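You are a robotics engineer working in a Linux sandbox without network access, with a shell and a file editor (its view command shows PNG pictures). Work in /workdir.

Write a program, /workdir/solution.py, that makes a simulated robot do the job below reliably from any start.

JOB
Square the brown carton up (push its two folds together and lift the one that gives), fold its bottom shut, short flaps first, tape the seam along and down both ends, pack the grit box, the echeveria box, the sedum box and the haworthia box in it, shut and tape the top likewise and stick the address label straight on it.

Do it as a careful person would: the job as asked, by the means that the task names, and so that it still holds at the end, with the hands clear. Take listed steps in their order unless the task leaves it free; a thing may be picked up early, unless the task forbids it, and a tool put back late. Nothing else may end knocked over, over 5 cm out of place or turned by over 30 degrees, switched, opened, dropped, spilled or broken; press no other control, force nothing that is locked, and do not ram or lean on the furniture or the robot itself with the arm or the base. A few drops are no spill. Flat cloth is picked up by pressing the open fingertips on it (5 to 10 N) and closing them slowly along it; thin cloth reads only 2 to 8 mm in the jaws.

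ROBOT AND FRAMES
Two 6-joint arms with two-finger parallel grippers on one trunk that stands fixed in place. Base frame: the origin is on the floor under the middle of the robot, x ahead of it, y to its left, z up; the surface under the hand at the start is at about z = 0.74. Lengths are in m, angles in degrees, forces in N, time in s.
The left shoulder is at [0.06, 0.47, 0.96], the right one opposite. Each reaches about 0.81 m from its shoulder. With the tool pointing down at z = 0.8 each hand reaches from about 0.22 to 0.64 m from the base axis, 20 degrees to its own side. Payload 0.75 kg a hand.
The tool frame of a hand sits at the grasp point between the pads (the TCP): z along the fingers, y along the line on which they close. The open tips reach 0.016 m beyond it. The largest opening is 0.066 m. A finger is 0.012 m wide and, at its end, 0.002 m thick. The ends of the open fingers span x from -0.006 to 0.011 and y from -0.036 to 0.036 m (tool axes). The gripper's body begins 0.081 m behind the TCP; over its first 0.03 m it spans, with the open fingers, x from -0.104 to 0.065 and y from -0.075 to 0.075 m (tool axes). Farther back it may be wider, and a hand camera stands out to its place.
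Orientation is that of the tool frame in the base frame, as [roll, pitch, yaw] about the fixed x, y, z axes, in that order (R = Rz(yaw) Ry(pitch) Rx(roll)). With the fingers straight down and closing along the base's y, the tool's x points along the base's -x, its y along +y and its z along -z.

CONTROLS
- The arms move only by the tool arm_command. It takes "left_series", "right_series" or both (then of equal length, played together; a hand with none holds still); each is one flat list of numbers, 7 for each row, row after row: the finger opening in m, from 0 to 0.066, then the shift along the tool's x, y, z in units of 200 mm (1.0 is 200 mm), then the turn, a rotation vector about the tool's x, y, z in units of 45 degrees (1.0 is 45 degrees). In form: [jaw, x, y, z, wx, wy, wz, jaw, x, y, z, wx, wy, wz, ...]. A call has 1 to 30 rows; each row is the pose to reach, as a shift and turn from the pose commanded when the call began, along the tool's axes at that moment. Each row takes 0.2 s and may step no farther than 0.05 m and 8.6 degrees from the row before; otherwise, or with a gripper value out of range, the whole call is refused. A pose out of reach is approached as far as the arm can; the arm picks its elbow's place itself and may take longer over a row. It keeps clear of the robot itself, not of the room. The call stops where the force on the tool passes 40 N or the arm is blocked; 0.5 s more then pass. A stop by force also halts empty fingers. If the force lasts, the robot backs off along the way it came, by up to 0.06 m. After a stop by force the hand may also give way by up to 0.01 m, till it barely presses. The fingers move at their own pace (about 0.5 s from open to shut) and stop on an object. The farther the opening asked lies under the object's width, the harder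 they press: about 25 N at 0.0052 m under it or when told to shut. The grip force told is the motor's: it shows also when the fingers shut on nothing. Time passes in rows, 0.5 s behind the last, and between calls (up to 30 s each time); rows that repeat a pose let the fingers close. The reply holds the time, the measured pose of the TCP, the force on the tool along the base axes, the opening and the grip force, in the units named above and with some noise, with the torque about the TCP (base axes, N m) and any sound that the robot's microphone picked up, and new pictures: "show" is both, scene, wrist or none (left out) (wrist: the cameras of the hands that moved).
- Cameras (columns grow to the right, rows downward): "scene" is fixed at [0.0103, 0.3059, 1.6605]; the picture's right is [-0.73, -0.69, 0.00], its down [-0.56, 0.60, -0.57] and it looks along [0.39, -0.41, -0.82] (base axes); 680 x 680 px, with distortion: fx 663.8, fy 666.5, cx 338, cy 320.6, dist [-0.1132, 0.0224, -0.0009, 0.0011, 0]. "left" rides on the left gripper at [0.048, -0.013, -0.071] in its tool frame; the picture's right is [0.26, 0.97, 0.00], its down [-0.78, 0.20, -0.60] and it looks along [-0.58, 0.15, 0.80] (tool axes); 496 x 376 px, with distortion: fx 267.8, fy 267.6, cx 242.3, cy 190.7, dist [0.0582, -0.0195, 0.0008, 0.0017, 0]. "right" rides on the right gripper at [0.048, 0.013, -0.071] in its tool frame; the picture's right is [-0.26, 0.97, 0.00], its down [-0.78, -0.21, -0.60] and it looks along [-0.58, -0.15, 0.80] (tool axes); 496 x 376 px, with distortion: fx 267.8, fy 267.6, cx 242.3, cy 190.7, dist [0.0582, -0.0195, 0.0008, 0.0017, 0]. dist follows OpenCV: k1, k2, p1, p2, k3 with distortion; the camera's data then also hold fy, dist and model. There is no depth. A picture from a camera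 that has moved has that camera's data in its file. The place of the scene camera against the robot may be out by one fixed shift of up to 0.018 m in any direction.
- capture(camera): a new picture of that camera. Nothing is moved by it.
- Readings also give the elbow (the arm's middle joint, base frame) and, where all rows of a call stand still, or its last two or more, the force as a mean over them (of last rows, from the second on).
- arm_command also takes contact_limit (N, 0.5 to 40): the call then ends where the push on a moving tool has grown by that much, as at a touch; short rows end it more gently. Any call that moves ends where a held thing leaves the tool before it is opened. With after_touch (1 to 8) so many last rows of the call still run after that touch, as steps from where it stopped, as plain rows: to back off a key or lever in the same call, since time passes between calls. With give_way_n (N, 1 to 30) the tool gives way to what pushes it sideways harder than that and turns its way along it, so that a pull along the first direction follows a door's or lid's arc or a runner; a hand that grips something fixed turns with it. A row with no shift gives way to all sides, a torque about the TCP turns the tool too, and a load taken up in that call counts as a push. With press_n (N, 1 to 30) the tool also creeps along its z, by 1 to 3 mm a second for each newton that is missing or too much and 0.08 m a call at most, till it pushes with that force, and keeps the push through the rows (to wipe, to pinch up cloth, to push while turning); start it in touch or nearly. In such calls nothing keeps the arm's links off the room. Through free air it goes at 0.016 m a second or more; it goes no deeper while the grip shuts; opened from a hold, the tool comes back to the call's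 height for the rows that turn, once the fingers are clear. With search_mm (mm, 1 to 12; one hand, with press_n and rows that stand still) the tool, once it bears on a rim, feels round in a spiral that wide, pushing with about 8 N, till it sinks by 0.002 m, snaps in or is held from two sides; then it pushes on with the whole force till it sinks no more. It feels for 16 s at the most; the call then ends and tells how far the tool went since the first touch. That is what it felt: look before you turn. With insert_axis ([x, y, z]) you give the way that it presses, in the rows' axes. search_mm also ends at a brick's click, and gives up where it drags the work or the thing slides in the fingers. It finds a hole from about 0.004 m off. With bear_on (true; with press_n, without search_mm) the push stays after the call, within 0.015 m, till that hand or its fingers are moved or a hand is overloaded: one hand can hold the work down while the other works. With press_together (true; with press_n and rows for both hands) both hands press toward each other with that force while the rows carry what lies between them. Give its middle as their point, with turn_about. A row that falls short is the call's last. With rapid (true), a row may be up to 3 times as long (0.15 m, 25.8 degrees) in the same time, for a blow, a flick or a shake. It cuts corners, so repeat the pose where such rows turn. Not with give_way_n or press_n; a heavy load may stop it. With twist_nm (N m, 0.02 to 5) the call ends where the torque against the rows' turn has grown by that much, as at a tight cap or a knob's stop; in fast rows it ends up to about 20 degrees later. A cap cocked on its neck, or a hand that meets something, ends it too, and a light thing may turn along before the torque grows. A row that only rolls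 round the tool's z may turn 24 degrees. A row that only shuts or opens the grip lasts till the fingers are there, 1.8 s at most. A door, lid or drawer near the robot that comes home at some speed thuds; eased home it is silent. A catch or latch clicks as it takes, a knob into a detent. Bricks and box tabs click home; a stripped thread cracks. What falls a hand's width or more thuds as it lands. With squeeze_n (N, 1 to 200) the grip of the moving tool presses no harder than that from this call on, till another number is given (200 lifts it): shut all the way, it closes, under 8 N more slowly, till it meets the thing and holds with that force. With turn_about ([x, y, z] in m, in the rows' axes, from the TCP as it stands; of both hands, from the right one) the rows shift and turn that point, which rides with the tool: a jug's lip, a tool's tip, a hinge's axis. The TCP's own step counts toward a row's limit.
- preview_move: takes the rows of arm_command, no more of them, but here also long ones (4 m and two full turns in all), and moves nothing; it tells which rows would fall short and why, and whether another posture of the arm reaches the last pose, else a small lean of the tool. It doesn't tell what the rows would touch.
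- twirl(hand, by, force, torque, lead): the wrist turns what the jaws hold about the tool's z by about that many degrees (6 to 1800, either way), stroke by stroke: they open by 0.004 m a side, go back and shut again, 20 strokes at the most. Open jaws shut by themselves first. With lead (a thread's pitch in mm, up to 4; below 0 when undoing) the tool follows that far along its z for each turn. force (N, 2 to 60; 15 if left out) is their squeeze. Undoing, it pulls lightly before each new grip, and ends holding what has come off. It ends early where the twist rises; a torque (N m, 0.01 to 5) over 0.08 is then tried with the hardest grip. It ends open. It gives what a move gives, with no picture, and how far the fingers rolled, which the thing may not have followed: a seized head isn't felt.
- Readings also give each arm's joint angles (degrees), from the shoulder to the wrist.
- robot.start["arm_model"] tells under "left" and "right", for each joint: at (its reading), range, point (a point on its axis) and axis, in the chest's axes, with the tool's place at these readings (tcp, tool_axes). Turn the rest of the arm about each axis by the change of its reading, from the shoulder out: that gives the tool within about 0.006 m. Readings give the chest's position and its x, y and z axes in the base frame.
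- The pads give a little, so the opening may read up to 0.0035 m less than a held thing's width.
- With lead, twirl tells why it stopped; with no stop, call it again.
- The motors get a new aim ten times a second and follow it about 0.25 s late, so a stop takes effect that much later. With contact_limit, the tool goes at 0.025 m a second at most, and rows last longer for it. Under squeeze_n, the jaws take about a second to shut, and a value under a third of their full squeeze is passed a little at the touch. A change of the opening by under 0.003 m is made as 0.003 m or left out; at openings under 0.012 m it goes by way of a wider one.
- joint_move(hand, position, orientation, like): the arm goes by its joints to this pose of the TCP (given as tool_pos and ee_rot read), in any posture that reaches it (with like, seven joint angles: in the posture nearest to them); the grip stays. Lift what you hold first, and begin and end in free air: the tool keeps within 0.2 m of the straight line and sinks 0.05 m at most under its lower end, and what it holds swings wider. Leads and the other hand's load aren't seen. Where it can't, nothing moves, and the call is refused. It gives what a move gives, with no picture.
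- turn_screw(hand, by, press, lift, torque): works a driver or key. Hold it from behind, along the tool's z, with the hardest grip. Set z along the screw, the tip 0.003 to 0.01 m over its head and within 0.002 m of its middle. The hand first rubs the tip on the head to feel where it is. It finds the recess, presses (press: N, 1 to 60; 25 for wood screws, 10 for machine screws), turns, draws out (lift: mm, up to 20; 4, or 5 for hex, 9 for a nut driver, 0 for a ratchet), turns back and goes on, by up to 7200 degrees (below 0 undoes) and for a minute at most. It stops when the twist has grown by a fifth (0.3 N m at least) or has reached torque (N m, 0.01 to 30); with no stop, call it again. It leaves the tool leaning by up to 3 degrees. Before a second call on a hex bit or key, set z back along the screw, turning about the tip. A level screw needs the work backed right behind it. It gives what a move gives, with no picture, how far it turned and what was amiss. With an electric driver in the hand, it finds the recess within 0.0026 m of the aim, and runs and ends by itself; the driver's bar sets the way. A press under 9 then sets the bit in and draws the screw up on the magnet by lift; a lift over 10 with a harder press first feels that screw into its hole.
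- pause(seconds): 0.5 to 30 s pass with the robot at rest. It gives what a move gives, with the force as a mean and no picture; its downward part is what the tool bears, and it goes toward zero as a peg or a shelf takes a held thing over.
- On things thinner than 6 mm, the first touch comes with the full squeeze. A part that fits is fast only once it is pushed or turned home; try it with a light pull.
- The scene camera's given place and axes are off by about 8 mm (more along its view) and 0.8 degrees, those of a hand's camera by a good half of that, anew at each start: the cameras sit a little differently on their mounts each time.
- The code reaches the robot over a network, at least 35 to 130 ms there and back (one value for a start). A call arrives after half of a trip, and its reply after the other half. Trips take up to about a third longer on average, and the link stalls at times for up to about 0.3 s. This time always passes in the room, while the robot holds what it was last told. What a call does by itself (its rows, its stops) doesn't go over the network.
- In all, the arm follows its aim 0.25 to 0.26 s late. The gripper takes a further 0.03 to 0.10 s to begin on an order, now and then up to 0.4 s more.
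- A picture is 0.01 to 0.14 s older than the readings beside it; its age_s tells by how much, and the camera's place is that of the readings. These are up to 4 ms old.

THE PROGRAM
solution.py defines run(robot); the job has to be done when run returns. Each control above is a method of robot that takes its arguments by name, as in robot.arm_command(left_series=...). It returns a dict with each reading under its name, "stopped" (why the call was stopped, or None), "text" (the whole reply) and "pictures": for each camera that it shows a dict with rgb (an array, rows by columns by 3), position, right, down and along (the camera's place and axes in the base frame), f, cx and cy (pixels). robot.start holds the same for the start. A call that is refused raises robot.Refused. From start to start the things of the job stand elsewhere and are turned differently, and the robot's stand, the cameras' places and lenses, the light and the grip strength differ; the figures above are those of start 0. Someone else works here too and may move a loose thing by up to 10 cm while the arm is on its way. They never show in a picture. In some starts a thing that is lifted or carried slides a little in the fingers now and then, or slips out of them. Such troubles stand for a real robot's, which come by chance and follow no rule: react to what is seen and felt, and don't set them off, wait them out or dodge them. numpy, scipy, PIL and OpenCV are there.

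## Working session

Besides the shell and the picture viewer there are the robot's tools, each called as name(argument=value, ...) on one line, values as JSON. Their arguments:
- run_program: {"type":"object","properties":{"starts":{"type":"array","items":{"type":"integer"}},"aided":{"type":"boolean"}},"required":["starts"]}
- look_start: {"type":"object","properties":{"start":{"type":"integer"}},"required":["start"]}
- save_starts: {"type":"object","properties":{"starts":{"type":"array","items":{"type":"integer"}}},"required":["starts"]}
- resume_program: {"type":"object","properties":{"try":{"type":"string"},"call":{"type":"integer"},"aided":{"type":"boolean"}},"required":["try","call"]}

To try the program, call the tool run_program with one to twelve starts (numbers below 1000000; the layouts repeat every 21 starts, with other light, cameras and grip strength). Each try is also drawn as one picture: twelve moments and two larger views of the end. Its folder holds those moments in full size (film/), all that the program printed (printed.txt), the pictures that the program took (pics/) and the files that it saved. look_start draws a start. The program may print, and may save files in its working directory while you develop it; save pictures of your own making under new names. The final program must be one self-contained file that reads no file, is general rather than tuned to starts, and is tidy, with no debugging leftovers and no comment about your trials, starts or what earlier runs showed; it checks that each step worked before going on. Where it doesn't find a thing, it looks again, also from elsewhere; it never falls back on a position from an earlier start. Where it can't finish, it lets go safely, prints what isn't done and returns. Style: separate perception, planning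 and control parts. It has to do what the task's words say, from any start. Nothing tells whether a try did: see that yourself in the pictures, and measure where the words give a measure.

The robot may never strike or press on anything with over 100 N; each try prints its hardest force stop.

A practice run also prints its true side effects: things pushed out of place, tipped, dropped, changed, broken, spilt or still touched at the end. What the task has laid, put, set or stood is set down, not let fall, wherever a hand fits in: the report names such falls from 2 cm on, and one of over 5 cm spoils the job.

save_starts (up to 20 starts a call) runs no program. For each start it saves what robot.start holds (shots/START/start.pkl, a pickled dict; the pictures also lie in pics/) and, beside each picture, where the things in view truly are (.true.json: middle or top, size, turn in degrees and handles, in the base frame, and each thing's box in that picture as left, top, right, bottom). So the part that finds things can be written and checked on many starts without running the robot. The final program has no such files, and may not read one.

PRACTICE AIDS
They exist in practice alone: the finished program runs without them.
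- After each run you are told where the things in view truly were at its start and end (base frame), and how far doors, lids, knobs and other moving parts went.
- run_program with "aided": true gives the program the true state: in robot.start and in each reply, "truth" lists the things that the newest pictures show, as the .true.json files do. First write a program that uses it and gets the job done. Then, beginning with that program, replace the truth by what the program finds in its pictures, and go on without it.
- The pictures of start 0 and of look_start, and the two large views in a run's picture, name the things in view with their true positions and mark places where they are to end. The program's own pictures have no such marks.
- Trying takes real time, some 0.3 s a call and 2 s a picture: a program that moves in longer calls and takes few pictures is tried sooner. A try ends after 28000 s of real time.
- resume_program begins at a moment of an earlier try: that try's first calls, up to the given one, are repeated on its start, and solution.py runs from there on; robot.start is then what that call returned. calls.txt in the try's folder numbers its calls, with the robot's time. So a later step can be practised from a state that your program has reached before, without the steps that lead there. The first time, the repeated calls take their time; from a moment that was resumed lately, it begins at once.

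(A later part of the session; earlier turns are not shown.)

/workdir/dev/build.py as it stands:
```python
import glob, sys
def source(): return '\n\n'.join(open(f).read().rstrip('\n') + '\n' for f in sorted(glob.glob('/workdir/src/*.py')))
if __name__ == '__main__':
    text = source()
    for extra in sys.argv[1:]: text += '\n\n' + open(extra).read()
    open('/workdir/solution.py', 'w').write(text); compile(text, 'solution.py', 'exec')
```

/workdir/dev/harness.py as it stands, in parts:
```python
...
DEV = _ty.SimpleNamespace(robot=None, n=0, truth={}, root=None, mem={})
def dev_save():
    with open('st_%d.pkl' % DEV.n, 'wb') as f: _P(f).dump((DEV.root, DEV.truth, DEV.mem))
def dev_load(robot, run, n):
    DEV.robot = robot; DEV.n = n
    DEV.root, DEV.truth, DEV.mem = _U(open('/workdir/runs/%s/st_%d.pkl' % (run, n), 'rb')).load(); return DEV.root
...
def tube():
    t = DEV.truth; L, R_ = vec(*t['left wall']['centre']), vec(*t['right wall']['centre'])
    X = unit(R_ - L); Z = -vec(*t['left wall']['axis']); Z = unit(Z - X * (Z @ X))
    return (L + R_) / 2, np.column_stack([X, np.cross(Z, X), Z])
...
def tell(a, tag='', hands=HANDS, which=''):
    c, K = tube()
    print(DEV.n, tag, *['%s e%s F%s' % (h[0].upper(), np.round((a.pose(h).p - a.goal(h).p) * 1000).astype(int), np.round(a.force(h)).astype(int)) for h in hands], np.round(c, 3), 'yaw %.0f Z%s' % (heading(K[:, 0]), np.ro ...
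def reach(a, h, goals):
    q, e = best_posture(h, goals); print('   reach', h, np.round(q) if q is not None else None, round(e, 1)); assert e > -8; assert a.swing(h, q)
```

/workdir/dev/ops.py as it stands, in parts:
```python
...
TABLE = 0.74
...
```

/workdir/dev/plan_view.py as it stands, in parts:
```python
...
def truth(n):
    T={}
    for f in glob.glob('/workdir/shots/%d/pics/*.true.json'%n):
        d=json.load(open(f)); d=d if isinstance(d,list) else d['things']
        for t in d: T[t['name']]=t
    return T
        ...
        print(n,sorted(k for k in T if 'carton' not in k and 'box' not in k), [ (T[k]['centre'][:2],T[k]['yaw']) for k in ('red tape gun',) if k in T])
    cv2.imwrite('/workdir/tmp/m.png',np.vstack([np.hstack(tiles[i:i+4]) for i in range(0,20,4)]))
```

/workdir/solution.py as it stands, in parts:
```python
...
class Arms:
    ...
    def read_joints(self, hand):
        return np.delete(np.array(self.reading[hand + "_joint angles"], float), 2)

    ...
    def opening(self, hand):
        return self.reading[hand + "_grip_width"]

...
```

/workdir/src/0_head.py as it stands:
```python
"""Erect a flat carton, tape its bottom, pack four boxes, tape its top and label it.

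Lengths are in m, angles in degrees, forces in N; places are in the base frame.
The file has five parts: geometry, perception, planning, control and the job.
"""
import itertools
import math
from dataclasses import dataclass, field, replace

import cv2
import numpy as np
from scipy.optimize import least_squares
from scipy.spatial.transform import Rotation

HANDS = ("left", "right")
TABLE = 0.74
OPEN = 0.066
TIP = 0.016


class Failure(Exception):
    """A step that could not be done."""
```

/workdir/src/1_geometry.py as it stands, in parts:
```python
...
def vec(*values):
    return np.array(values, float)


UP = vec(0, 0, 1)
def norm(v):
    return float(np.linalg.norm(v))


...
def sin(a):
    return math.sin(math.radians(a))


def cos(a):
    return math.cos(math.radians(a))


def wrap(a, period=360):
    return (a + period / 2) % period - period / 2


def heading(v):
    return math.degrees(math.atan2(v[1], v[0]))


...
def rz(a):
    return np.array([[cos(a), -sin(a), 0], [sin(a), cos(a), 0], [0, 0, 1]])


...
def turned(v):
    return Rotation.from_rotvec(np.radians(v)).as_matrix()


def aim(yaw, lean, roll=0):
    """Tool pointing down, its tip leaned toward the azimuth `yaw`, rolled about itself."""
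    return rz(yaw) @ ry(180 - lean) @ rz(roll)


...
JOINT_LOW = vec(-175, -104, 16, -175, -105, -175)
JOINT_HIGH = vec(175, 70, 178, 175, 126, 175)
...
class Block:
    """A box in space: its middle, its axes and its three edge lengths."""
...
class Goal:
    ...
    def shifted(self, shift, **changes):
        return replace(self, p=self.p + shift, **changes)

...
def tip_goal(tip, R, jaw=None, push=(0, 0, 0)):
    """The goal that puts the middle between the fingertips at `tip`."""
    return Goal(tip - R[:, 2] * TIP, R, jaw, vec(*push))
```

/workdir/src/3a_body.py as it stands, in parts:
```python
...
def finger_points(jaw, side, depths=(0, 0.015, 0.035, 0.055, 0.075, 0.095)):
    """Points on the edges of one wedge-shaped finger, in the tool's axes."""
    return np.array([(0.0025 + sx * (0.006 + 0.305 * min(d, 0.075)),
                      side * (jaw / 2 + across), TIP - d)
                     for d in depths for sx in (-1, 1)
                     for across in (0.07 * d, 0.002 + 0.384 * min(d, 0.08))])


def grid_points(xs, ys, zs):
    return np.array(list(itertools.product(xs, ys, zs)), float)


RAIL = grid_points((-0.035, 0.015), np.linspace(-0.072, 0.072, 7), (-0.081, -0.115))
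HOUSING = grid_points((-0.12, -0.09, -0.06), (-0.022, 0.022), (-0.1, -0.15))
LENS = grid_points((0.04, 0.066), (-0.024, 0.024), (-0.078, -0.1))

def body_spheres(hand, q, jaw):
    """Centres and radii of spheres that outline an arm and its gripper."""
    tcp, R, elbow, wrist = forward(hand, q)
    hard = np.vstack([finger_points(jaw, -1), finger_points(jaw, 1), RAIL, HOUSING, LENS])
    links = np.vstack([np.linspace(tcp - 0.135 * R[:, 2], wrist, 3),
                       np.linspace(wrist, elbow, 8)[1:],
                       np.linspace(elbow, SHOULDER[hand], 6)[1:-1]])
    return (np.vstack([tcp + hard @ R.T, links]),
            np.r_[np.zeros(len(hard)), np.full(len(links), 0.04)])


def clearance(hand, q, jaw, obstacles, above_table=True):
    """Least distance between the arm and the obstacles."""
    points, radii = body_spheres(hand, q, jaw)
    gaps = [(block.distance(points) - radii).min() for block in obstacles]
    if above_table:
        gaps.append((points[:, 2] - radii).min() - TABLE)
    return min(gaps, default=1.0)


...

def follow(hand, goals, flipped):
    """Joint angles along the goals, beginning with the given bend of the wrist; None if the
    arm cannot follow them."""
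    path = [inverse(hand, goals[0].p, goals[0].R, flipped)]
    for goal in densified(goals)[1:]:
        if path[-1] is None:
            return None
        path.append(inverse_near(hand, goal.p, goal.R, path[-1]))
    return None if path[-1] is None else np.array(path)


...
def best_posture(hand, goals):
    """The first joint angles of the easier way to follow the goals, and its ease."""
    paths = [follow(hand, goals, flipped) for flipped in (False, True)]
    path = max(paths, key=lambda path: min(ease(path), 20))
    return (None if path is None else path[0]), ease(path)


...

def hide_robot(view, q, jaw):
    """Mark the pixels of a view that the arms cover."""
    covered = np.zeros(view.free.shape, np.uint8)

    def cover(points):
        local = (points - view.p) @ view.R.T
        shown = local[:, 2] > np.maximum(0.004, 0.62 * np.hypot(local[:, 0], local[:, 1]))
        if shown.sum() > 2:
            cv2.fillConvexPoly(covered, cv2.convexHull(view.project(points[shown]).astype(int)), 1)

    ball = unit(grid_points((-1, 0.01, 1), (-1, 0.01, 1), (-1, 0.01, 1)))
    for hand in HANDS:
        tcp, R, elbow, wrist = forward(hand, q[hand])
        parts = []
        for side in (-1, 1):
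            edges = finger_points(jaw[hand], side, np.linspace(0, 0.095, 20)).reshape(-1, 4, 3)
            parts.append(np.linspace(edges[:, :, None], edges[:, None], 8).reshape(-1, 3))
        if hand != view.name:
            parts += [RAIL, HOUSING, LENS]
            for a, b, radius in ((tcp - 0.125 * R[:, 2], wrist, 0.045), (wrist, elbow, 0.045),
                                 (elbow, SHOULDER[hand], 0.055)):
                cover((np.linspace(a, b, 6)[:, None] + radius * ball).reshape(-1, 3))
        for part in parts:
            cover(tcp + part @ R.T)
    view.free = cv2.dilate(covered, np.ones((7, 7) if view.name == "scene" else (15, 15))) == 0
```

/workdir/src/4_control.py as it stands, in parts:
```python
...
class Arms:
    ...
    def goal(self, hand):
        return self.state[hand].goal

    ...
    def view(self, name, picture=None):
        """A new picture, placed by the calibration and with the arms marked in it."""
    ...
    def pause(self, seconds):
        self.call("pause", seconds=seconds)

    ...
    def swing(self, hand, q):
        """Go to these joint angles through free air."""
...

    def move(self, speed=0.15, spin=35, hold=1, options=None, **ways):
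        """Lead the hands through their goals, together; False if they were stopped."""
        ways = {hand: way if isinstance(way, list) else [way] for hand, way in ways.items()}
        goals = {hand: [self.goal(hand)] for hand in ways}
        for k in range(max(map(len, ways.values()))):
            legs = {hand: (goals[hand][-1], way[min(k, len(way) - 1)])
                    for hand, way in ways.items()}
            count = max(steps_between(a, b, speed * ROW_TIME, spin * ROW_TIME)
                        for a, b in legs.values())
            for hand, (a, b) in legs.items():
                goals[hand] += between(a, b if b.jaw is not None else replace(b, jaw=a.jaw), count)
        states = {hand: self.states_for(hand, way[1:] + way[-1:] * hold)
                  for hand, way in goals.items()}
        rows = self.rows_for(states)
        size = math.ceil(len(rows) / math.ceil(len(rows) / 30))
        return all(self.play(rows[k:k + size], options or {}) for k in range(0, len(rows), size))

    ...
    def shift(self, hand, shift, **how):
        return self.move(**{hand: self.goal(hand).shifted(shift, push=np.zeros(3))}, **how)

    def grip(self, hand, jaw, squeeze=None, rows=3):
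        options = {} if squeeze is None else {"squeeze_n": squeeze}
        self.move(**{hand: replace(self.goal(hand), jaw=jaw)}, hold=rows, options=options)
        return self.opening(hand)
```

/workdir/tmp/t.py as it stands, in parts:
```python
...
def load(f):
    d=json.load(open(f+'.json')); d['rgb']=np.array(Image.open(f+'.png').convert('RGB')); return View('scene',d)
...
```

resume_program(try="019_start13", call=40, aided=true)

```text
start 13: the program crashed; ended at 149 s after 12 calls; force stops 0; side effects: plant carton back bottom is still touched; picture: runs/026_start13/film.png
truly, at the start (base frame, m): brown carton middle [0.43, -0.155, 0.742], turned -90.0 degrees; grit box middle [0.615, -0.047, 0.756], turned 151.0 degrees; brown carton inside top [0.388, -0.155, 0.818], turned -90.0 degrees; echeveria box middle [0.28, 0.183, 0.76], turned 100.0 degrees; sedum box middle [0.469, 0.041, 0.76], turned 115.0 degrees; haworthia box middle [0.427, 0.211, 0.76], turned -160.0 degrees; address label middle [0.578, 0.07, 0.815], turned -90.0 degrees; brown carton left bottom flap middle [0.348, -0.12, 0.748], turned to 0.0 degrees (shut 90.0, open 0.0); brown carton front bottom flap middle [0.344, -0.155, 0.742], turned to 0.0 degrees (shut 90.0, open 0.0); brown carton left wall middle [0.43, -0.12, 0.748], turned to 2.0 degrees (shut 90.0, open 0.0); brown carton left top flap middle [0.512, -0.12, 0.748], turned to 0.0 degrees (shut 90.0, open 0.0); brown carton back bottom flap middle [0.344, -0.305, 0.751], turned to 0.0 degrees (shut 90.0, open 0.0); brown carton front top flap middle [0.516, -0.155, 0.742], turned to 0.0 degrees (shut 90.0, open 0.0); brown carton back wall middle [0.43, -0.305, 0.751], turned to 178.0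 degrees (shut 90.0, open 0.0); brown carton right bottom flap middle [0.347, -0.34, 0.744], turned to -0.0 degrees (shut 90.0, open 0.0); brown carton right wall middle [0.43, -0.34, 0.744], turned to 2.0 degrees (shut 90.0, open 0.0)
truly, at the end (base frame, m): brown carton middle [0.331, -0.143, 0.864], turned -72.0 degrees; grit box middle [0.615, -0.047, 0.756], turned 151.0 degrees; brown carton inside top [0.404, -0.119, 0.906], turned -72.0 degrees; echeveria box middle [0.28, 0.183, 0.76], turned 100.0 degrees; sedum box middle [0.493, 0.074, 0.76], turned 112.0 degrees; haworthia box middle [0.427, 0.211, 0.76], turned -160.0 degrees; address label middle [0.578, 0.07, 0.815], turned -90.0 degrees; brown carton back bottom flap middle [0.479, -0.099, 0.95], turned to -1.3 degrees (shut 90.0, open 0.0); brown carton back wall middle [0.478, -0.1, 0.864], turned to 91.9 degrees (shut 90.0, open 0.0); brown carton left bottom flap middle [0.37, -0.015, 0.947], turned to -0.0 degrees (shut 90.0, open 0.0); brown carton back top flap middle [0.479, -0.099, 0.778], turned to -1.8 degrees (shut 90.0, open 0.0); brown carton left wall middle [0.37, -0.015, 0.864], turned to 88.1 degrees (shut 90.0, open 0.0); brown carton right bottom flap middle [0.44, -0.228, 0.947], turned to 0.0 degrees (shut 90.0, open 0.0); brown carton right wall middle [0.44, -0.228, 0.864], turned to 88.1 degrees (shut 90.0, open 0.0); brown carton front bottom flap middle [0.332, -0.143, 0.951], turned to 1.3 degrees (shut 90.0, open 0.0); brown carton left top flap middle [0.371, -0.02, 0.782], turned to 7.7 degrees (shut 90.0, open 0.0)
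truly, parts that move: brown carton left bottom flap turns from 90 (shut) to 0 (open) degrees: 0 at the start, 0 to 0 on the way, -0 at the end; brown carton front bottom flap turns from 90 (shut) to 0 (open) degrees: 0 at the start, 0 to 1.3 on the way, 1.3 at the end; brown carton left wall turns from 90 (shut) to 0 (open) degrees: 2 at the start, 2 to 89 on the way, 88.1 at the end; brown carton left top flap turns from 90 (shut) to 0 (open) degrees: 0 at the start, 0 to 7.7 on the way, 7.7 at the end; brown carton back bottom flap turns from 90 (shut) to 0 (open) degrees: 0 at the start, -1.6 to 0.1 on the way, -1.3 at the end; brown carton front top flap turns from 90 (shut) to 0 (open) degrees: 0 at the start, 0 to 0.3 on the way, 0.3 at the end; brown carton back wall turns from 90 (shut) to 0 (open) degrees: 178 at the start, 91 to 178 on the way, 91.9 at the end; brown carton right bottom flap turns from 90 (shut) to 0 (open) degrees: -0 at the start, -0 to -0 on the way, 0 at the end
1 (array([ 84.2985,  12.2146, 113.5242, -69.8119,  74.8983,  32.7989]), 19.71835433497659)
-1 (array([ 84.2985,  12.2146, 113.5242, 110.1881, -74.8983,  32.7989]), -10.0)
   reach right [ 84.  12. 114. -70.  75.  33.] 19.7
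43 at R e[-1  3  1] F[-2 -1  2] [ 0.432 -0.134  0.819] yaw -95 Z[ 1.   -0.08  0.  ] bbf=0 btf=-3 bw=91 fbf=1 ftf=0 lbf=0 ltf=8 lw=89 rbf=0 rtf=0 rw=89
width 0.0029
45 pinched R e[0 4 4] F[-1 -2  4] [ 0.432 -0.132  0.819] yaw -95 Z[ 1.   -0.08 -0.  ] bbf=-2 btf=-3 bw=91 fbf=1 ftf=0? lbf=0 ltf=8 lw=89 rbf=0 rtf=0? rw=89
46 lift R e[ 0  0 -2] F[ 2  4 -5] [ 0.431 -0.136  0.831] yaw -95 Z[ 1.   -0.09 -0.02] bbf=-2 btf=-3 bw=91 fbf=1 ftf=0? lbf=0 ltf=8 lw=89 rbf=0 rtf=0? rw=89
48 half R e[-1 -1  2] F[-3 -4 -2] [ 0.416 -0.129  0.897] yaw -84 Z[ 0.7   0.07 -0.71] bbf=-1 btf=-3 bw=92 fbf=1 ftf=0? lbf=0 ltf=8 lw=88 rbf=0 rtf=0? rw=88
50 turned R e[-1  1  2] F[-8 -7 -2] [ 0.402 -0.122  0.877] yaw -72 Z[ 0.01 -0.02 -1.  ] bbf=-1 btf=-3 bw=92 fbf=1 ftf=0? lbf=0 ltf=8 lw=88 rbf=0 rtf=0? rw=88
51 down R e[3 1 8] F[ 5  4 11] [ 0.404 -0.122  0.864] yaw -72 Z[-0.  0. -1.] bbf=-1 btf=-2 bw=92 fbf=1 ftf=0? lbf=0 ltf=8 lw=88 rbf=0 rtf=0? rw=88
52 open R e[3 1 7] F[ 5  4 10] [ 0.405 -0.122  0.864] yaw -72 Z[-0.  0. -1.] bbf=-1 btf=-2 bw=92 fbf=1 ftf=0? lbf=0 ltf=8 lw=88 rbf=0 rtf=0? rw=88
Traceback (most recent call last):
  File "solution.py", line 787, in run
    stand(a, c, K, (0.40, -0.12), -72, log=lambda t: tell(a, t, ('right',)))
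    ~~~~~^^^^^^^^^^^^^^^^^^^^^^^^^^^^^^^^^^^^^^^^^^^^^^^^^^^^^^^^^^^^^^^^^^^
  File "solution.py", line 780, in stand
    a.shift(h, UP * 0.11, speed=0.1); log('free')
    ~~~~~~~^^^^^^^^^^^^^^^^^^^^^^^^^
  File "solution.py", line 704, in shift
    return self.move(**{hand: self.goal(hand).shifted(shift, push=np.zeros(3))}, **how)
           ~~~~~~~~~^^^^^^^^^^^^^^^^^^^^^^^^^^^^^^^^^^^^^^^^^^^^^^^^^^^^^^^^^^^^^^^^^^^
  File "solution.py", line 651, in move
    states = {hand: self.states_for(hand, way[1:] + way[-1:] * hold)
                    ~~~~~~~~~~~~~~~^^^^^^^^^^^^^^^^^^^^^^^^^^^^^^^^^
  File "solution.py", line 663, in states_for
    raise Failure(f"the {hand} arm cannot reach {np.round(goal.p, 3)}")
<run_path>.Failure: the right arm cannot reach [ 0.471 -0.097  1.02 ]
```

```bash
cd /workdir
cat >> tmp/ops.py <<'EOF'
def rim(top=0.171):
    c, K = tube(); S = rz(heading(K[:, 0]) if abs(wrap(heading(K[:, 0]) + 80)) < 90 else heading(K[:, 0]) + 180)
    return vec(c[0], c[1], TABLE + top), S
def short_flaps(a, o, S, most=137, r=0.048, lean=30, wait=3, log=lambda t: None):
    yaw = heading(S[:, 0]); sg = {'left': -1, 'right': 1}
    def g(h, th, out=0.0):
        s = sg[h]; t = 0.0035 + 0.006 * abs(cos(th - lean)) + out
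        return tip_goal(o + S @ vec(s * (0.1075 - r * sin(th) + t * cos(th)), 0, r * cos(th) + t * sin(th)), aim(yaw + 90 + 90 * s, lean, 180), 0.0)
    ways = {h: [g(h, 0, 0.025)] + [g(h, th) for th in np.linspace(0, most, 10)] for h in HANDS}
    for h in HANDS:
        up = ways[h][0].shifted(S[:, 0] * sg[h] * 0.04 + UP * 0.07); a.grip(h, 0, rows=1); reach(a, h, [up] + ways[h])
    a.move(**{h: ways[h][0] for h in HANDS}); log('beside')
    a.move(**{h: ways[h][1:6] for h in HANDS}, speed=0.06); log('half'); a.view('scene'); log('')
    a.move(**{h: ways[h][6:] for h in HANDS}, speed=0.06); a.view('scene'); log('in'); a.pause(wait)
    a.move(**{h: [g(h, th) for th in np.linspace(most, 60, 6)] for h in HANDS}, speed=0.03)
    a.move(**{h: a.goal(h).shifted(UP * 0.07 + S[:, 0] * sg[h] * 0.06) for h in HANDS}); a.view('scene'); log('free')
    a.pause(10); a.view('scene'); log('later')
EOF
cat > tmp/e.py <<'EOF'
def run(robot):
    a = dev_load(robot, '026_start13', 52)
    o, S = rim(); g = a.goal('right')
    R2 = turned(S[:, 1] * 25) @ g.R
    a.move(right=[tip_goal(g.tip + UP * 0.03 + S[:, 0] * 0.01, turned(S[:, 1] * 12) @ g.R), tip_goal(g.tip + UP * 0.115 + S[:, 0] * 0.05, R2)], speed=0.1)
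    a.shift('right', vec(-0.03, -0.12, 0.02)); a.view('scene'); tell(a, 'free')
    o, S = rim()
    short_flaps(a, o, S, log=lambda t: tell(a, t, which='bottom'))
    a.view('right'); a.view('left'); tell(a); dev_save()
EOF
python3 dev/build.py dev/harness.py tmp/ops.py tmp/e.py
```

```text
(no output)
```

resume_program(try="026_start13", call=52, aided=true)

```text
start 13: the program crashed; ended at 149 s after 0 calls; force stops 0; side effects: plant carton back bottom is still touched; picture: runs/027_start13/film.png
truly, at the start (base frame, m): brown carton middle [0.43, -0.155, 0.742], turned -90.0 degrees; grit box middle [0.615, -0.047, 0.756], turned 151.0 degrees; brown carton inside top [0.388, -0.155, 0.818], turned -90.0 degrees; echeveria box middle [0.28, 0.183, 0.76], turned 100.0 degrees; sedum box middle [0.469, 0.041, 0.76], turned 115.0 degrees; haworthia box middle [0.427, 0.211, 0.76], turned -160.0 degrees; address label middle [0.578, 0.07, 0.815], turned -90.0 degrees; brown carton left bottom flap middle [0.348, -0.12, 0.748], turned to 0.0 degrees (shut 90.0, open 0.0); brown carton front bottom flap middle [0.344, -0.155, 0.742], turned to 0.0 degrees (shut 90.0, open 0.0); brown carton left wall middle [0.43, -0.12, 0.748], turned to 2.0 degrees (shut 90.0, open 0.0); brown carton left top flap middle [0.512, -0.12, 0.748], turned to 0.0 degrees (shut 90.0, open 0.0); brown carton back bottom flap middle [0.344, -0.305, 0.751], turned to 0.0 degrees (shut 90.0, open 0.0); brown carton front top flap middle [0.516, -0.155, 0.742], turned to 0.0 degrees (shut 90.0, open 0.0); brown carton back wall middle [0.43, -0.305, 0.751], turned to 178.0 degrees (shut 90.0, open 0.0); brown carton right bottom flap middle [0.347, -0.34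, 0.744], turned to -0.0 degrees (shut 90.0, open 0.0); brown carton right wall middle [0.43, -0.34, 0.744], turned to 2.0 degrees (shut 90.0, open 0.0)
truly, at the end (base frame, m): brown carton middle [0.331, -0.143, 0.864], turned -72.0 degrees; grit box middle [0.615, -0.047, 0.756], turned 151.0 degrees; brown carton inside top [0.404, -0.119, 0.906], turned -72.0 degrees; echeveria box middle [0.28, 0.183, 0.76], turned 100.0 degrees; sedum box middle [0.493, 0.074, 0.76], turned 112.0 degrees; haworthia box middle [0.427, 0.211, 0.76], turned -160.0 degrees; address label middle [0.578, 0.07, 0.815], turned -90.0 degrees; brown carton back bottom flap middle [0.479, -0.099, 0.95], turned to -1.3 degrees (shut 90.0, open 0.0); brown carton back wall middle [0.478, -0.1, 0.864], turned to 91.9 degrees (shut 90.0, open 0.0); brown carton left bottom flap middle [0.37, -0.015, 0.947], turned to -0.0 degrees (shut 90.0, open 0.0); brown carton back top flap middle [0.479, -0.099, 0.778], turned to -1.8 degrees (shut 90.0, open 0.0); brown carton left wall middle [0.37, -0.015, 0.864], turned to 88.1 degrees (shut 90.0, open 0.0); brown carton right bottom flap middle [0.44, -0.228, 0.947], turned to 0.0 degrees (shut 90.0, open 0.0); brown carton right wall middle [0.44, -0.228, 0.864], turned to 88.1 degrees (shut 90.0, open 0.0); brown carton front bottom flap middle [0.332, -0.143, 0.951], turned to 1.3 degrees (shut 90.0, open 0.0); brown carton left top flap middle [0.371, -0.02, 0.782], turned to 7.7 degrees (shut 90.0, open 0.0)
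truly, parts that move: brown carton left bottom flap turns from 90 (shut) to 0 (open) degrees: 0 at the start, 0 to 0 on the way, -0 at the end; brown carton front bottom flap turns from 90 (shut) to 0 (open) degrees: 0 at the start, 0 to 1.3 on the way, 1.3 at the end; brown carton left wall turns from 90 (shut) to 0 (open) degrees: 2 at the start, 2 to 89 on the way, 88.1 at the end; brown carton left top flap turns from 90 (shut) to 0 (open) degrees: 0 at the start, 0 to 7.7 on the way, 7.7 at the end; brown carton back bottom flap turns from 90 (shut) to 0 (open) degrees: 0 at the start, -1.6 to 0.1 on the way, -1.3 at the end; brown carton front top flap turns from 90 (shut) to 0 (open) degrees: 0 at the start, 0 to 0.4 on the way, 0.4 at the end; brown carton back wall turns from 90 (shut) to 0 (open) degrees: 178 at the start, 91 to 178 on the way, 91.9 at the end; brown carton right bottom flap turns from 90 (shut) to 0 (open) degrees: -0 at the start, -0 to -0 on the way, 0 at the end
Traceback (most recent call last):
  File "solution.py", line 801, in run
    a = dev_load(robot, '026_start13', 52)
  File "solution.py", line 726, in dev_load
    DEV.root, DEV.truth, DEV.mem = _U(open('/workdir/runs/%s/st_%d.pkl' % (run, n), 'rb')).load(); return DEV.root
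                                      ~~~~^^^^^^^^^^^^^^^^^^^^^^^^^^^^^^^^^^^^^^^^^^^^^^^
FileNotFoundError: [Errno 2] No such file or directory: '/workdir/runs/026_start13/st_52.pkl'
```

```bash
cd /workdir && cat >> dev/harness.py <<'EOF'
def run(robot):
    try: trial(robot)
    finally:
        if DEV.root is not None: dev_save()
EOF
cat > dev/dry.py <<'EOF'
"""run solution.py against an ideal mock robot (catches errors and reach failures)"""
import runpy, os, sys, pickle, numpy as np, io, contextlib
from scipy.spatial.transform import Rotation
os.makedirs('/tmp/dry', exist_ok=True); os.chdir('/tmp/dry')
G = runpy.run_path('/workdir/solution.py'); G = G['run'].__globals__
START = pickle.load(open('/workdir/shots/13/start.pkl', 'rb'))
class Mock:
    class Refused(Exception): pass
    start = START
    def arms(s):
        r = G['DEV'].root; return getattr(r, 'arms', r)
    def out(s, h, p, R, jaw, near):
        q = G['inverse_near'](h, p, R, near)
        if q is None: print('   MOCK: out of reach', h, p); q = near
        return {h + '_tool_pos': list(p), h + '_ee_rot': list(Rotation.from_matrix(R).as_euler('xyz', True)), h + '_joint angles': list(np.insert(q, 2, 0)), h + '_grip_width': jaw}
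    def arm_command(s, **k):
        r = {'stopped': None}; a = s.arms()
        for h in ('left', 'right'):
            if h + '_series' in k:
                rows = np.reshape(k[h + '_series'], (-1, 7)); st = a.state[h].sent; q = a.read_joints(h); assert len(rows) <= 30
                for row in rows:
                    p, R = st.p + st.R @ row[1:4] * 0.2, st.R @ G['turned'](row[4:] * 45); o = s.out(h, p, R, row[0], q); q = np.delete(o[h + '_joint angles'], 2)
                r.update(o)
        return r
    def joint_move(s, hand, position, orientation, like):
        return dict(s.out(hand, np.array(position), Rotation.from_euler('xyz', orientation, True).as_matrix(), s.arms().opening(hand), np.delete(like, 2)), stopped=None)
    def capture(s, camera): return {'pictures': START['pictures'], 'stopped': None}
    def pause(s, seconds): return {'stopped': None}
G['tell'] = lambda *a, **k: None; G['dev_save'] = lambda: None
G['run'](Mock()); print('dry run ok, calls up to', G['DEV'].n)
EOF
cat > go <<'EOF'
#!/bin/sh
cd /workdir && python3 dev/build.py dev/harness.py tmp/ops.py tmp/e.py && python3 dev/dry.py 2>&1 | tail -${1:-12}
EOF
chmod +x go; sed -i "s/def run(robot)/def trial(robot)/; s/'026_start13', 52)/'026_start13', 51); a.grip('right', 0.03)/" tmp/e.py; ./go
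```

```text
   reach left [ 51.   9.  87.  12.  56. 156.] 9.9
   reach right [10. 16. 76. 30. 92. 81.] 29.1
dry run ok, calls up to 72
```

resume_program(try="026_start13", call=51, aided=true)

```text
start 13: the program ran to its end; ended at 188 s after 21 calls; force stops 0; side effects: none; picture: runs/028_start13/film.png
truly, at the start (base frame, m): brown carton middle [0.43, -0.155, 0.742], turned -90.0 degrees; grit box middle [0.615, -0.047, 0.756], turned 151.0 degrees; brown carton inside top [0.388, -0.155, 0.818], turned -90.0 degrees; echeveria box middle [0.28, 0.183, 0.76], turned 100.0 degrees; sedum box middle [0.469, 0.041, 0.76], turned 115.0 degrees; haworthia box middle [0.427, 0.211, 0.76], turned -160.0 degrees; address label middle [0.578, 0.07, 0.815], turned -90.0 degrees; brown carton left bottom flap middle [0.348, -0.12, 0.748], turned to 0.0 degrees (shut 90.0, open 0.0); brown carton front bottom flap middle [0.344, -0.155, 0.742], turned to 0.0 degrees (shut 90.0, open 0.0); brown carton left wall middle [0.43, -0.12, 0.748], turned to 2.0 degrees (shut 90.0, open 0.0); brown carton left top flap middle [0.512, -0.12, 0.748], turned to 0.0 degrees (shut 90.0, open 0.0); brown carton back bottom flap middle [0.344, -0.305, 0.751], turned to 0.0 degrees (shut 90.0, open 0.0); brown carton front top flap middle [0.516, -0.155, 0.742], turned to 0.0 degrees (shut 90.0, open 0.0); brown carton back wall middle [0.43, -0.305, 0.751], turned to 178.0 degrees (shut 90.0, open 0.0); brown carton right bottom flap middle [0.347, -0.34, 0.744], turned to -0.0 degrees (shut 90.0, open 0.0); brown carton right wall middle [0.43, -0.34, 0.744], turned to 2.0 degrees (shut 90.0, open 0.0)
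truly, at the end (base frame, m): brown carton middle [0.327, -0.141, 0.864], turned -71.0 degrees; grit box middle [0.615, -0.047, 0.756], turned 151.0 degrees; echeveria box middle [0.28, 0.183, 0.76], turned 100.0 degrees; sedum box middle [0.493, 0.074, 0.76], turned 112.0 degrees; haworthia box middle [0.427, 0.211, 0.76], turned -160.0 degrees; address label middle [0.578, 0.07, 0.815], turned -90.0 degrees; brown carton left bottom flap middle [0.374, -0.043, 0.93], turned to 55.3 degrees (shut 90.0, open 0.0); brown carton right bottom flap middle [0.428, -0.194, 0.928], turned to 58.0 degrees (shut 90.0, open 0.0); brown carton left wall middle [0.365, -0.013, 0.864], turned to 87.6 degrees (shut 90.0, open 0.0); brown carton right wall middle [0.437, -0.225, 0.864], turned to 87.6 degrees (shut 90.0, open 0.0); brown carton back bottom flap middle [0.475, -0.097, 0.95], turned to -0.3 degrees (shut 90.0, open 0.0); brown carton front bottom flap middle [0.328, -0.141, 0.95], turned to 1.2 degrees (shut 90.0, open 0.0); brown carton back wall middle [0.475, -0.097, 0.864], turned to 92.4 degrees (shut 90.0, open 0.0); brown carton right top flap middle [0.437, -0.225, 0.782], turned to 0.2 degrees (shut 90.0, open 0.0); brown carton back top flap middle [0.476, -0.097, 0.778], turned to -2.4 degrees (shut 90.0, open 0.0); brown carton front top flap middle [0.328, -0.141, 0.778], turned to 1.5 degrees (shut 90.0, open 0.0)
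truly, parts that move: brown carton left bottom flap turns from 90 (shut) to 0 (open) degrees: 0 at the start, 0 to 96.1 on the way, 55.3 at the end; brown carton front bottom flap turns from 90 (shut) to 0 (open) degrees: 0 at the start, 0 to 1.3 on the way, 1.2 at the end; brown carton left wall turns from 90 (shut) to 0 (open) degrees: 2 at the start, 2 to 89 on the way, 87.6 at the end; brown carton left top flap turns from 90 (shut) to 0 (open) degrees: 0 at the start, 0 to 7.7 on the way, 7.7 at the end; brown carton back bottom flap turns from 90 (shut) to 0 (open) degrees: 0 at the start, -1.6 to 0.6 on the way, -0.3 at the end; brown carton front top flap turns from 90 (shut) to 0 (open) degrees: 0 at the start, 0 to 1.5 on the way, 1.5 at the end; brown carton back wall turns from 90 (shut) to 0 (open) degrees: 178 at the start, 91 to 178 on the way, 92.4 at the end; brown carton right bottom flap turns from 90 (shut) to 0 (open) degrees: -0 at the start, -0 to 101.2 on the way, 58 at the end
55 free L e[0 0 1] F[1 0 0] R e[1 1 1] F[6 2 1] [ 0.404 -0.122  0.864] yaw -71 Z[-0.  0. -1.] bbf=0 btf=-2 bw=92 fbf=1 ftf=0 lbf=0 ltf=8 lw=88 rbf=0 rtf=0 rw=88
   reach left [ 52.   9.  87.  12.  56. 156.] 9.7
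   reach right [10. 17. 76. 30. 92. 81.] 29.0
60 beside L e[1 1 1] F[-4  4  0] R e[1 0 1] F[1 0 2] [ 0.404 -0.122  0.864] yaw -71 Z[-0.  0. -1.] bbf=0 fbf=1 lbf=0 lw=88 rbf=0
61 half L e[5 7 2] F[-5 10  0] R e[  9 -12   2] F[ 2 -5  3] [ 0.404 -0.12   0.864] yaw -71 Z[-0.  0. -1.] bbf=0 fbf=1 lbf=52 lw=88 rbf=47
62  L e[5 7 2] F[-5 10  0] R e[  9 -12   2] F[ 2 -5  3] [ 0.404 -0.12   0.864] yaw -71 Z[-0.  0. -1.] bbf=0 fbf=1 lbf=52 lw=88 rbf=47
64 in L e[10 -7 28] F[  8 -10  11] R e[ 9  5 26] F[-3 -2 20] [ 0.406 -0.119  0.864] yaw -71 Z[-0.  0. -1.] bbf=1 fbf=1 lbf=96 lw=87 rbf=101
68 free L e[-1  0 -1] F[ 5 -6  1] R e[-1  0 -2] F[ 0 -1 -2] [ 0.401 -0.119  0.864] yaw -71 Z[-0.  0. -1.] bbf=0 fbf=1 lbf=55 lw=88 rbf=58
70 later L e[-1  1 -1] F[ 3 -4  0] R e[0 0 0] F[3 0 0] [ 0.401 -0.119  0.864] yaw -71 Z[-0.  0. -1.] bbf=0 fbf=1 lbf=55 lw=88 rbf=58
72  L e[-1  1 -1] F[ 3 -4  0] R e[0 0 0] F[3 0 0] [ 0.401 -0.119  0.864] yaw -71 Z[-0.  0. -1.] bbf=0 btf=-2 bw=92 fbf=1 ftf=2 lbf=55 ltf=8? lw=88 rbf=58 rtf=0 rw=88
```

```bash
cd /workdir && ls runs/028_start13/pics | grep png | tr '\n' ' '; cat > dev/crop.py <<'EOF'
import sys, cv2, numpy as np, glob
# usage: crop.py run cols scale x0 y0 x1 y1 index...   (index: position in the sorted picture list; crop applies to scene pictures)
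run, cols, sc = sys.argv[1], int(sys.argv[2]), float(sys.argv[3]); x0, y0, x1, y1 = map(int, sys.argv[4:8])
F = sorted(glob.glob('/workdir/runs/%s*/pics/*.png' % run), key=lambda f: int(f.split('/')[-1].split('_')[0])); ims = []
for i in (map(int, sys.argv[8:]) if sys.argv[8:] else range(len(F))):
    im = cv2.imread(F[i]); W, H = int((x1 - x0) * sc), int((y1 - y0) * sc)
    if 'scene' in F[i]: im = cv2.resize(im[y0:y1, x0:x1], (W, H), interpolation=cv2.INTER_CUBIC)
    else: k = min(W / im.shape[1], H / im.shape[0]); im = cv2.resize(im, None, fx=k, fy=k, interpolation=cv2.INTER_AREA if k < 1 else cv2.INTER_CUBIC)[:H, :W]
    cv2.putText(im, '%d %s' % (i, F[i].split('/')[-1][:-4]), (4, 14), 0, 0.45, (0, 255, 255), 1); ims.append(im)
H = max(i.shape[0] for i in ims); W = max(i.shape[1] for i in ims); M = np.zeros(((len(ims) + cols - 1) // cols * H, cols * W, 3), np.uint8)
for k, im in enumerate(ims): M[k // cols * H:k // cols * H + im.shape[0], k % cols * W:k % cols * W + im.shape[1]] = im
cv2.imwrite('/workdir/tmp/m.png', M)
EOF
python3 dev/crop.py 028 3 1.3 150 100 470 440 1 2 3
```

```text
077_scene.png 085_scene.png 087_scene.png 092_scene.png 095_scene.png 096_right.png 097_left.png 
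```

View /workdir/tmp/m.png

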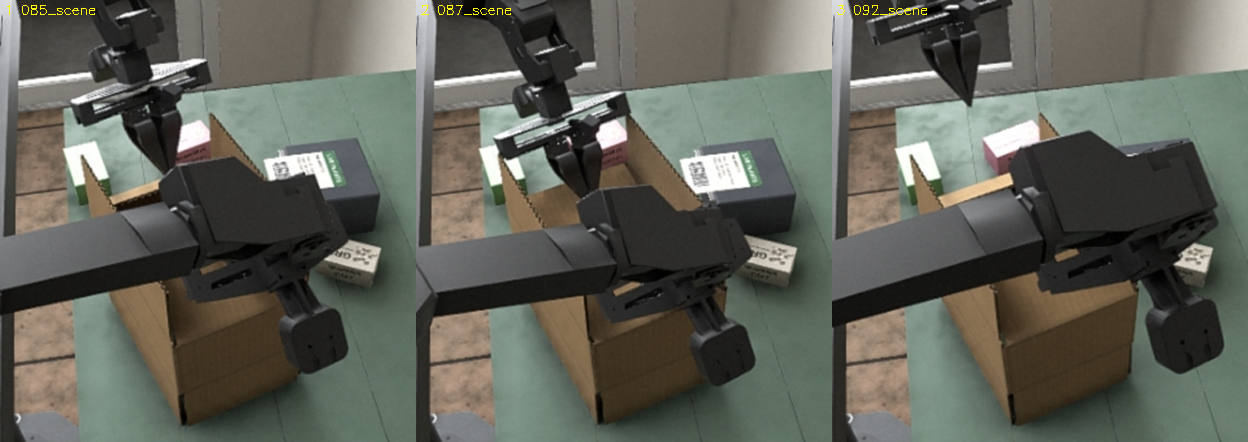

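```bash
cd /workdir && python3 - <<'EOF'
import re
s=open('tmp/ops.py').read()
s=s[:s.index('def short_flaps')]+'''def pick_roll(h, make, rolls):
    return max((make(r) for r in rolls), key=lambda w: best_posture(h, w)[1])
def short_flaps(a, o, S, most=137, r=0.04, lean=18, wait=1, F=4, log=lambda t: None):
    yaw = heading(S[:, 0]); sg = {'left': -1, 'right': 1}
    def g(h, roll, th, out=0.0, f=0):
        s = sg[h]; t = 0.004 + out; n = S @ vec(s * cos(th), 0, sin(th)); rr = max(r, 0.062 - th / 90 * 0.025); R = aim(yaw + 90 + 90 * s, lean, roll)
        return tip_goal(o + S @ vec(s * (0.1075 - rr * sin(th)), 0, rr * cos(th)) + t * n - 0.005 * R[:, 0], R, 0.0, -f * n)
    def make(h, roll):
        w = [g(h, roll, 0, 0.025)] + [g(h, roll, th, 0, F * min(1, th / 45)) for th in np.linspace(0, most, 10)]
        return [w[0].shifted(S[:, 0] * sg[h] * 0.05 + UP * 0.03)] + w + [g(h, roll, 75, 0.01), g(h, roll, 60, 0.02)]
    ways = {h: pick_roll(h, lambda roll: make(h, roll), (90, -90)) for h in HANDS}
    for h in HANDS: a.grip(h, 0, rows=1); reach(a, h, ways[h])
    a.move(**{h: ways[h][1] for h in HANDS}); log('beside')
    a.move(**{h: ways[h][2:7] for h in HANDS}, speed=0.06); a.view('scene'); log('half')
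    a.move(**{h: ways[h][7:-2] for h in HANDS}, speed=0.06); a.view('scene'); log('in'); a.pause(wait)
    a.move(**{h: ways[h][-2:] for h in HANDS}, speed=0.04)
    a.move(**{h: a.goal(h).shifted(UP * 0.04 + S[:, 0] * sg[h] * 0.07) for h in HANDS}); a.view('scene'); log('free')
def long_flaps(a, o, S, most=90, lean=45, F=4, far='right', log=lambda t: None):
    yaw = heading(S[:, 0]); sg = {'left': -1, 'right': 1}
    def g(h, roll, th, out=0.0, f=0):
        s = 1 if h == far else -1; n = S @ vec(0, s * cos(th), sin(th)); rr = 0.058 - th / 90 * 0.008; t = 0.0055 + 0.004 * cos(th) + out
        return tip_goal(o + S @ vec(-sg[h] * 0.012 * cos(th), s * (0.0735 - rr * sin(th)), rr * cos(th)) + t * n, aim(yaw + 90 + 90 * sg[h], lean, roll), 0.0, -f * n)
    def make(h, roll):
        w = [g(h, roll, 0, 0.03)] + [g(h, roll, th, 0, F * min(1, th / 45)) for th in np.linspace(0, most, 9)]
        return [w[0].shifted(S[:, 0] * sg[h] * 0.03 + UP * 0.06)] + w + [g(h, roll, 60, 0.005), g(h, roll, 35, 0.015)]
    ways = {h: pick_roll(h, lambda roll: make(h, roll), (0, 180)) for h in HANDS}
    for h in HANDS: reach(a, h, ways[h])
    a.move(**{h: ways[h][1] for h in HANDS}); log('beside')
    a.move(**{h: ways[h][2:7] for h in HANDS}, speed=0.05); a.view('scene'); log('half')
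    a.move(**{h: ways[h][7:-2] for h in HANDS}, speed=0.05); a.view('scene'); log('in'); a.pause(1)
    a.move(**{h: ways[h][-2:] for h in HANDS}, speed=0.04)
    a.move(**{h: a.goal(h).shifted(UP * 0.04 + S[:, 0] * sg[h] * 0.1) for h in HANDS}); a.view('scene'); log('free')
'''
open('tmp/ops.py','w').write(s)
EOF
cat > tmp/e.py <<'EOF'
def trial(robot):
    a = dev_load(robot, '028_start13', 55)
    log = lambda t: tell(a, t, which='bottom')
    short_flaps(a, *rim(), log=log)
    long_flaps(a, *rim(), log=log, far='left')
    a.view('right'); a.view('left'); tell(a)
EOF
./go
```

```text
    try: trial(robot)
         ~~~~~^^^^^^^
  File "/workdir/solution.py", line 826, in trial
    long_flaps(a, *rim(), log=log, far='left')
    ~~~~~~~~~~^^^^^^^^^^^^^^^^^^^^^^^^^^^^^^^^
  File "/workdir/solution.py", line 814, in long_flaps
    for h in HANDS: reach(a, h, ways[h])
                    ~~~~~^^^^^^^^^^^^^^^
  File "/workdir/solution.py", line 756, in reach
    q, e = best_posture(h, goals); print('   reach', h, np.round(q) if q is not None else None, round(e, 1)); assert e > -8; assert a.swing(h, q)
                                                                                                                     ^^^^^^
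AssertionError
```

```bash
cd /workdir && sed -i "s/far='left'/far='right'/" tmp/e.py && ./go
```

```text
   reach left [  54.   16.   79.    6.   68. -109.] 20.4
   reach right [14. 17. 77. 18. 87. -5.] 33.6
   reach left [69. 30. 62.  3. 43. -4.] 24.3
   reach right [ 24.  46.  33.  45.  94. -79.] 11.8
dry run ok, calls up to 81
```

```bash
cd /workdir && python3 - <<'EOF'
s=open('src/3a_body.py').read()
s=s.replace('''HOUSING = grid_points((-0.12, -0.09, -0.06), (-0.022, 0.022), (-0.1, -0.15))''','''HOUSING = np.array([(x, y, z) for x, z in ((-0.064, -0.113), (-0.083, -0.104), (-0.102, -0.095),
                                           (-0.118, -0.122), (-0.08, -0.145))
                    for y in (-0.022, 0, 0.022)])''')
s=s.replace('''def hide_robot''','''def find_way(start, end, gap, margin=0.025):
    """Joint angles that lead from start to end in straight legs, with `gap(q)` over the margin
    but for the ends; None if none are found. Two random trees grow toward each other."""
    ends = [(q, gap(q) - 0.002) for q in (start, end)]
    rng = np.random.default_rng(0)

    def is_free(a, b):
        for q in np.linspace(a, b, 2 + int(np.abs((b - a) * SWEEP).sum() / 0.02))[:0:-1]:
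            if gap(q) < min(margin, *(g + 0.1 * np.abs((q - e) * SWEEP).sum() for e, g in ends)):
                return False
        return True

    def grow(tree, target):
        nodes = np.array([branch[-1] for branch in tree])
        branch = tree[int(np.abs((nodes - target) * SWEEP).sum(1).argmin())]
        for q in np.linspace(branch[-1], target,
                             2 + int(np.abs((target - branch[-1]) * SWEEP).sum() / 0.12))[1:]:
            if not is_free(branch[-1], q):
                return branch, False
            branch = branch + [q]
            tree.append(branch)
        return branch, True

    if is_free(start, end):
        return [end]
    trees = [[[start]], [[end]]]
    for attempt in range(400):
        k = attempt % 2
        target = (start + (end - start) * rng.random() - vec(0, 15, 0, 0, 0, 0)
                  + rng.normal(size=6) * vec(15, 20, 20, 20, 20, 20) * (1 + attempt / 150))
        mine, _ = grow(trees[k], np.clip(target, JOINT_LOW + 6, JOINT_HIGH - 6))
        other, met = grow(trees[1 - k], mine[-1])
        if met:
            way, legs = (mine + other[-2::-1])[::1 - 2 * k], []
            while len(way) > 1:
                way = way[next((i for i in range(len(way) - 1, 1, -1) if is_free(way[0], way[i])),
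                               1):]
                legs.append(way[0])
            return legs
    return None


def hide_robot''')
s=s.replace('''def body_spheres''','''PLATFORM = Block(vec(-0.12, 0, 0.8), np.eye(3), vec(0.6, 1.24, 0.066))
SWEEP = np.radians(vec(0.55, 0.55, 0.45, 0.18, 0.22, 0.08))


def body_spheres''',1)
s=s.replace('''    hard = np.vstack([finger_points(jaw, -1), finger_points(jaw, 1), RAIL, HOUSING, LENS])
''','''    hard = gripper_points(round(jaw, 3))
''')
s=s.replace('''def body_spheres''','''@lru_cache
def gripper_points(jaw):
    return np.vstack([finger_points(jaw, -1), finger_points(jaw, 1), RAIL, HOUSING, LENS])


def body_spheres''',1)
s=s[:s.index('def clearance')]+'''class Room:
    """What one arm has to keep clear of: blocks, the table and the spheres of the other arm."""

    def __init__(self, blocks, spheres=None):
        blocks = [PLATFORM, *blocks]
        self.centres = np.array([block.centre for block in blocks])[:, None]
        self.axes = np.array([block.R for block in blocks])
        self.halves = np.array([block.size for block in blocks])[:, None] / 2
        self.spheres = spheres

    def gap(self, points, radii, table=True):
        d = np.abs((points - self.centres) @ self.axes) - self.halves
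        gaps = (np.linalg.norm(np.maximum(d, 0), axis=-1) + np.minimum(d.max(-1), 0)).min(0)
        if table:
            gaps = np.minimum(gaps, points[:, 2] - TABLE)
        if self.spheres is not None:
            gaps = np.minimum(gaps, (cdist(points, self.spheres[0]) - self.spheres[1]).min(1) - 0.015)
        return float((gaps - radii).min())


'''+s[s.index('def follow'):]
open('src/3a_body.py','w').write(s)
s=open('src/0_head.py').read()
s=s.replace('field, replace\n','field, replace\nfrom functools import lru_cache\n').replace('from scipy.spatial.transform','from scipy.spatial.distance import cdist\nfrom scipy.spatial.transform')
open('src/0_head.py','w').write(s)
s=open('src/4_control.py').read()
s=s.replace('''    def move(self''','''    def spheres(self, hand, q=None):
        return body_spheres(hand, self.state[hand].q if q is None else q, self.state[hand].sent.jaw)

    def travel(self, hand, q, blocks):
        """Go to these joint angles, round the blocks and the other arm."""
        room = Room(blocks, self.spheres(OTHER[hand]))
        legs = find_way(self.state[hand].q, q, lambda q: room.gap(*self.spheres(hand, q)))
        if legs is None:
            raise Failure(f"the {hand} arm finds no free way")
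        for leg in legs:
            start = self.state[hand].q
            for stop in np.linspace(start, leg, 2 + int(np.abs((leg - start) * SWEEP).sum() / 0.6))[1:]:
                if not self.swing(hand, stop):
                    raise Failure(f"the {hand} arm was stopped on its way")

    def move(self''')
open('src/4_control.py','w').write(s)
s=open('src/0_head.py').read()
s=s.replace('TABLE =','OTHER = {"left": "right", "right": "left"}\nTABLE =')
open('src/0_head.py','w').write(s)
s=open('dev/harness.py').read()
s=s.replace("assert a.swing(h, q)","a.travel(h, q, blocks())")
s=s.replace("def reach(","""def blocks(skip=()):
    c, K = tube(); B = [Block(c, K, vec(0.225, 0.155, 0.25)), Block(vec(0.85, -0.25, 0.85), np.eye(3), vec(0.3, 0.7, 0.3))]
    return B + [Block(vec(*t['centre']), rz(t['yaw']), vec(*t['size'])) for k, t in DEV.truth.items() if 'size' in t and 'centre' in t and 'carton' not in k and k not in skip]
def reach(""")
open('dev/harness.py','w').write(s)
EOF
time ./go
```

```text
   reach left [  54.   16.   79.    6.   68. -109.] 20.4
   reach right [14. 17. 77. 18. 87. -5.] 33.6
   reach left [69. 30. 62.  3. 43. -4.] 24.3
   reach right [ 24.  46.  33.  45.  94. -79.] 11.8
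dry run ok, calls up to 85
real	0m0.952s
user	0m1.055s
sys	0m0.073s
```

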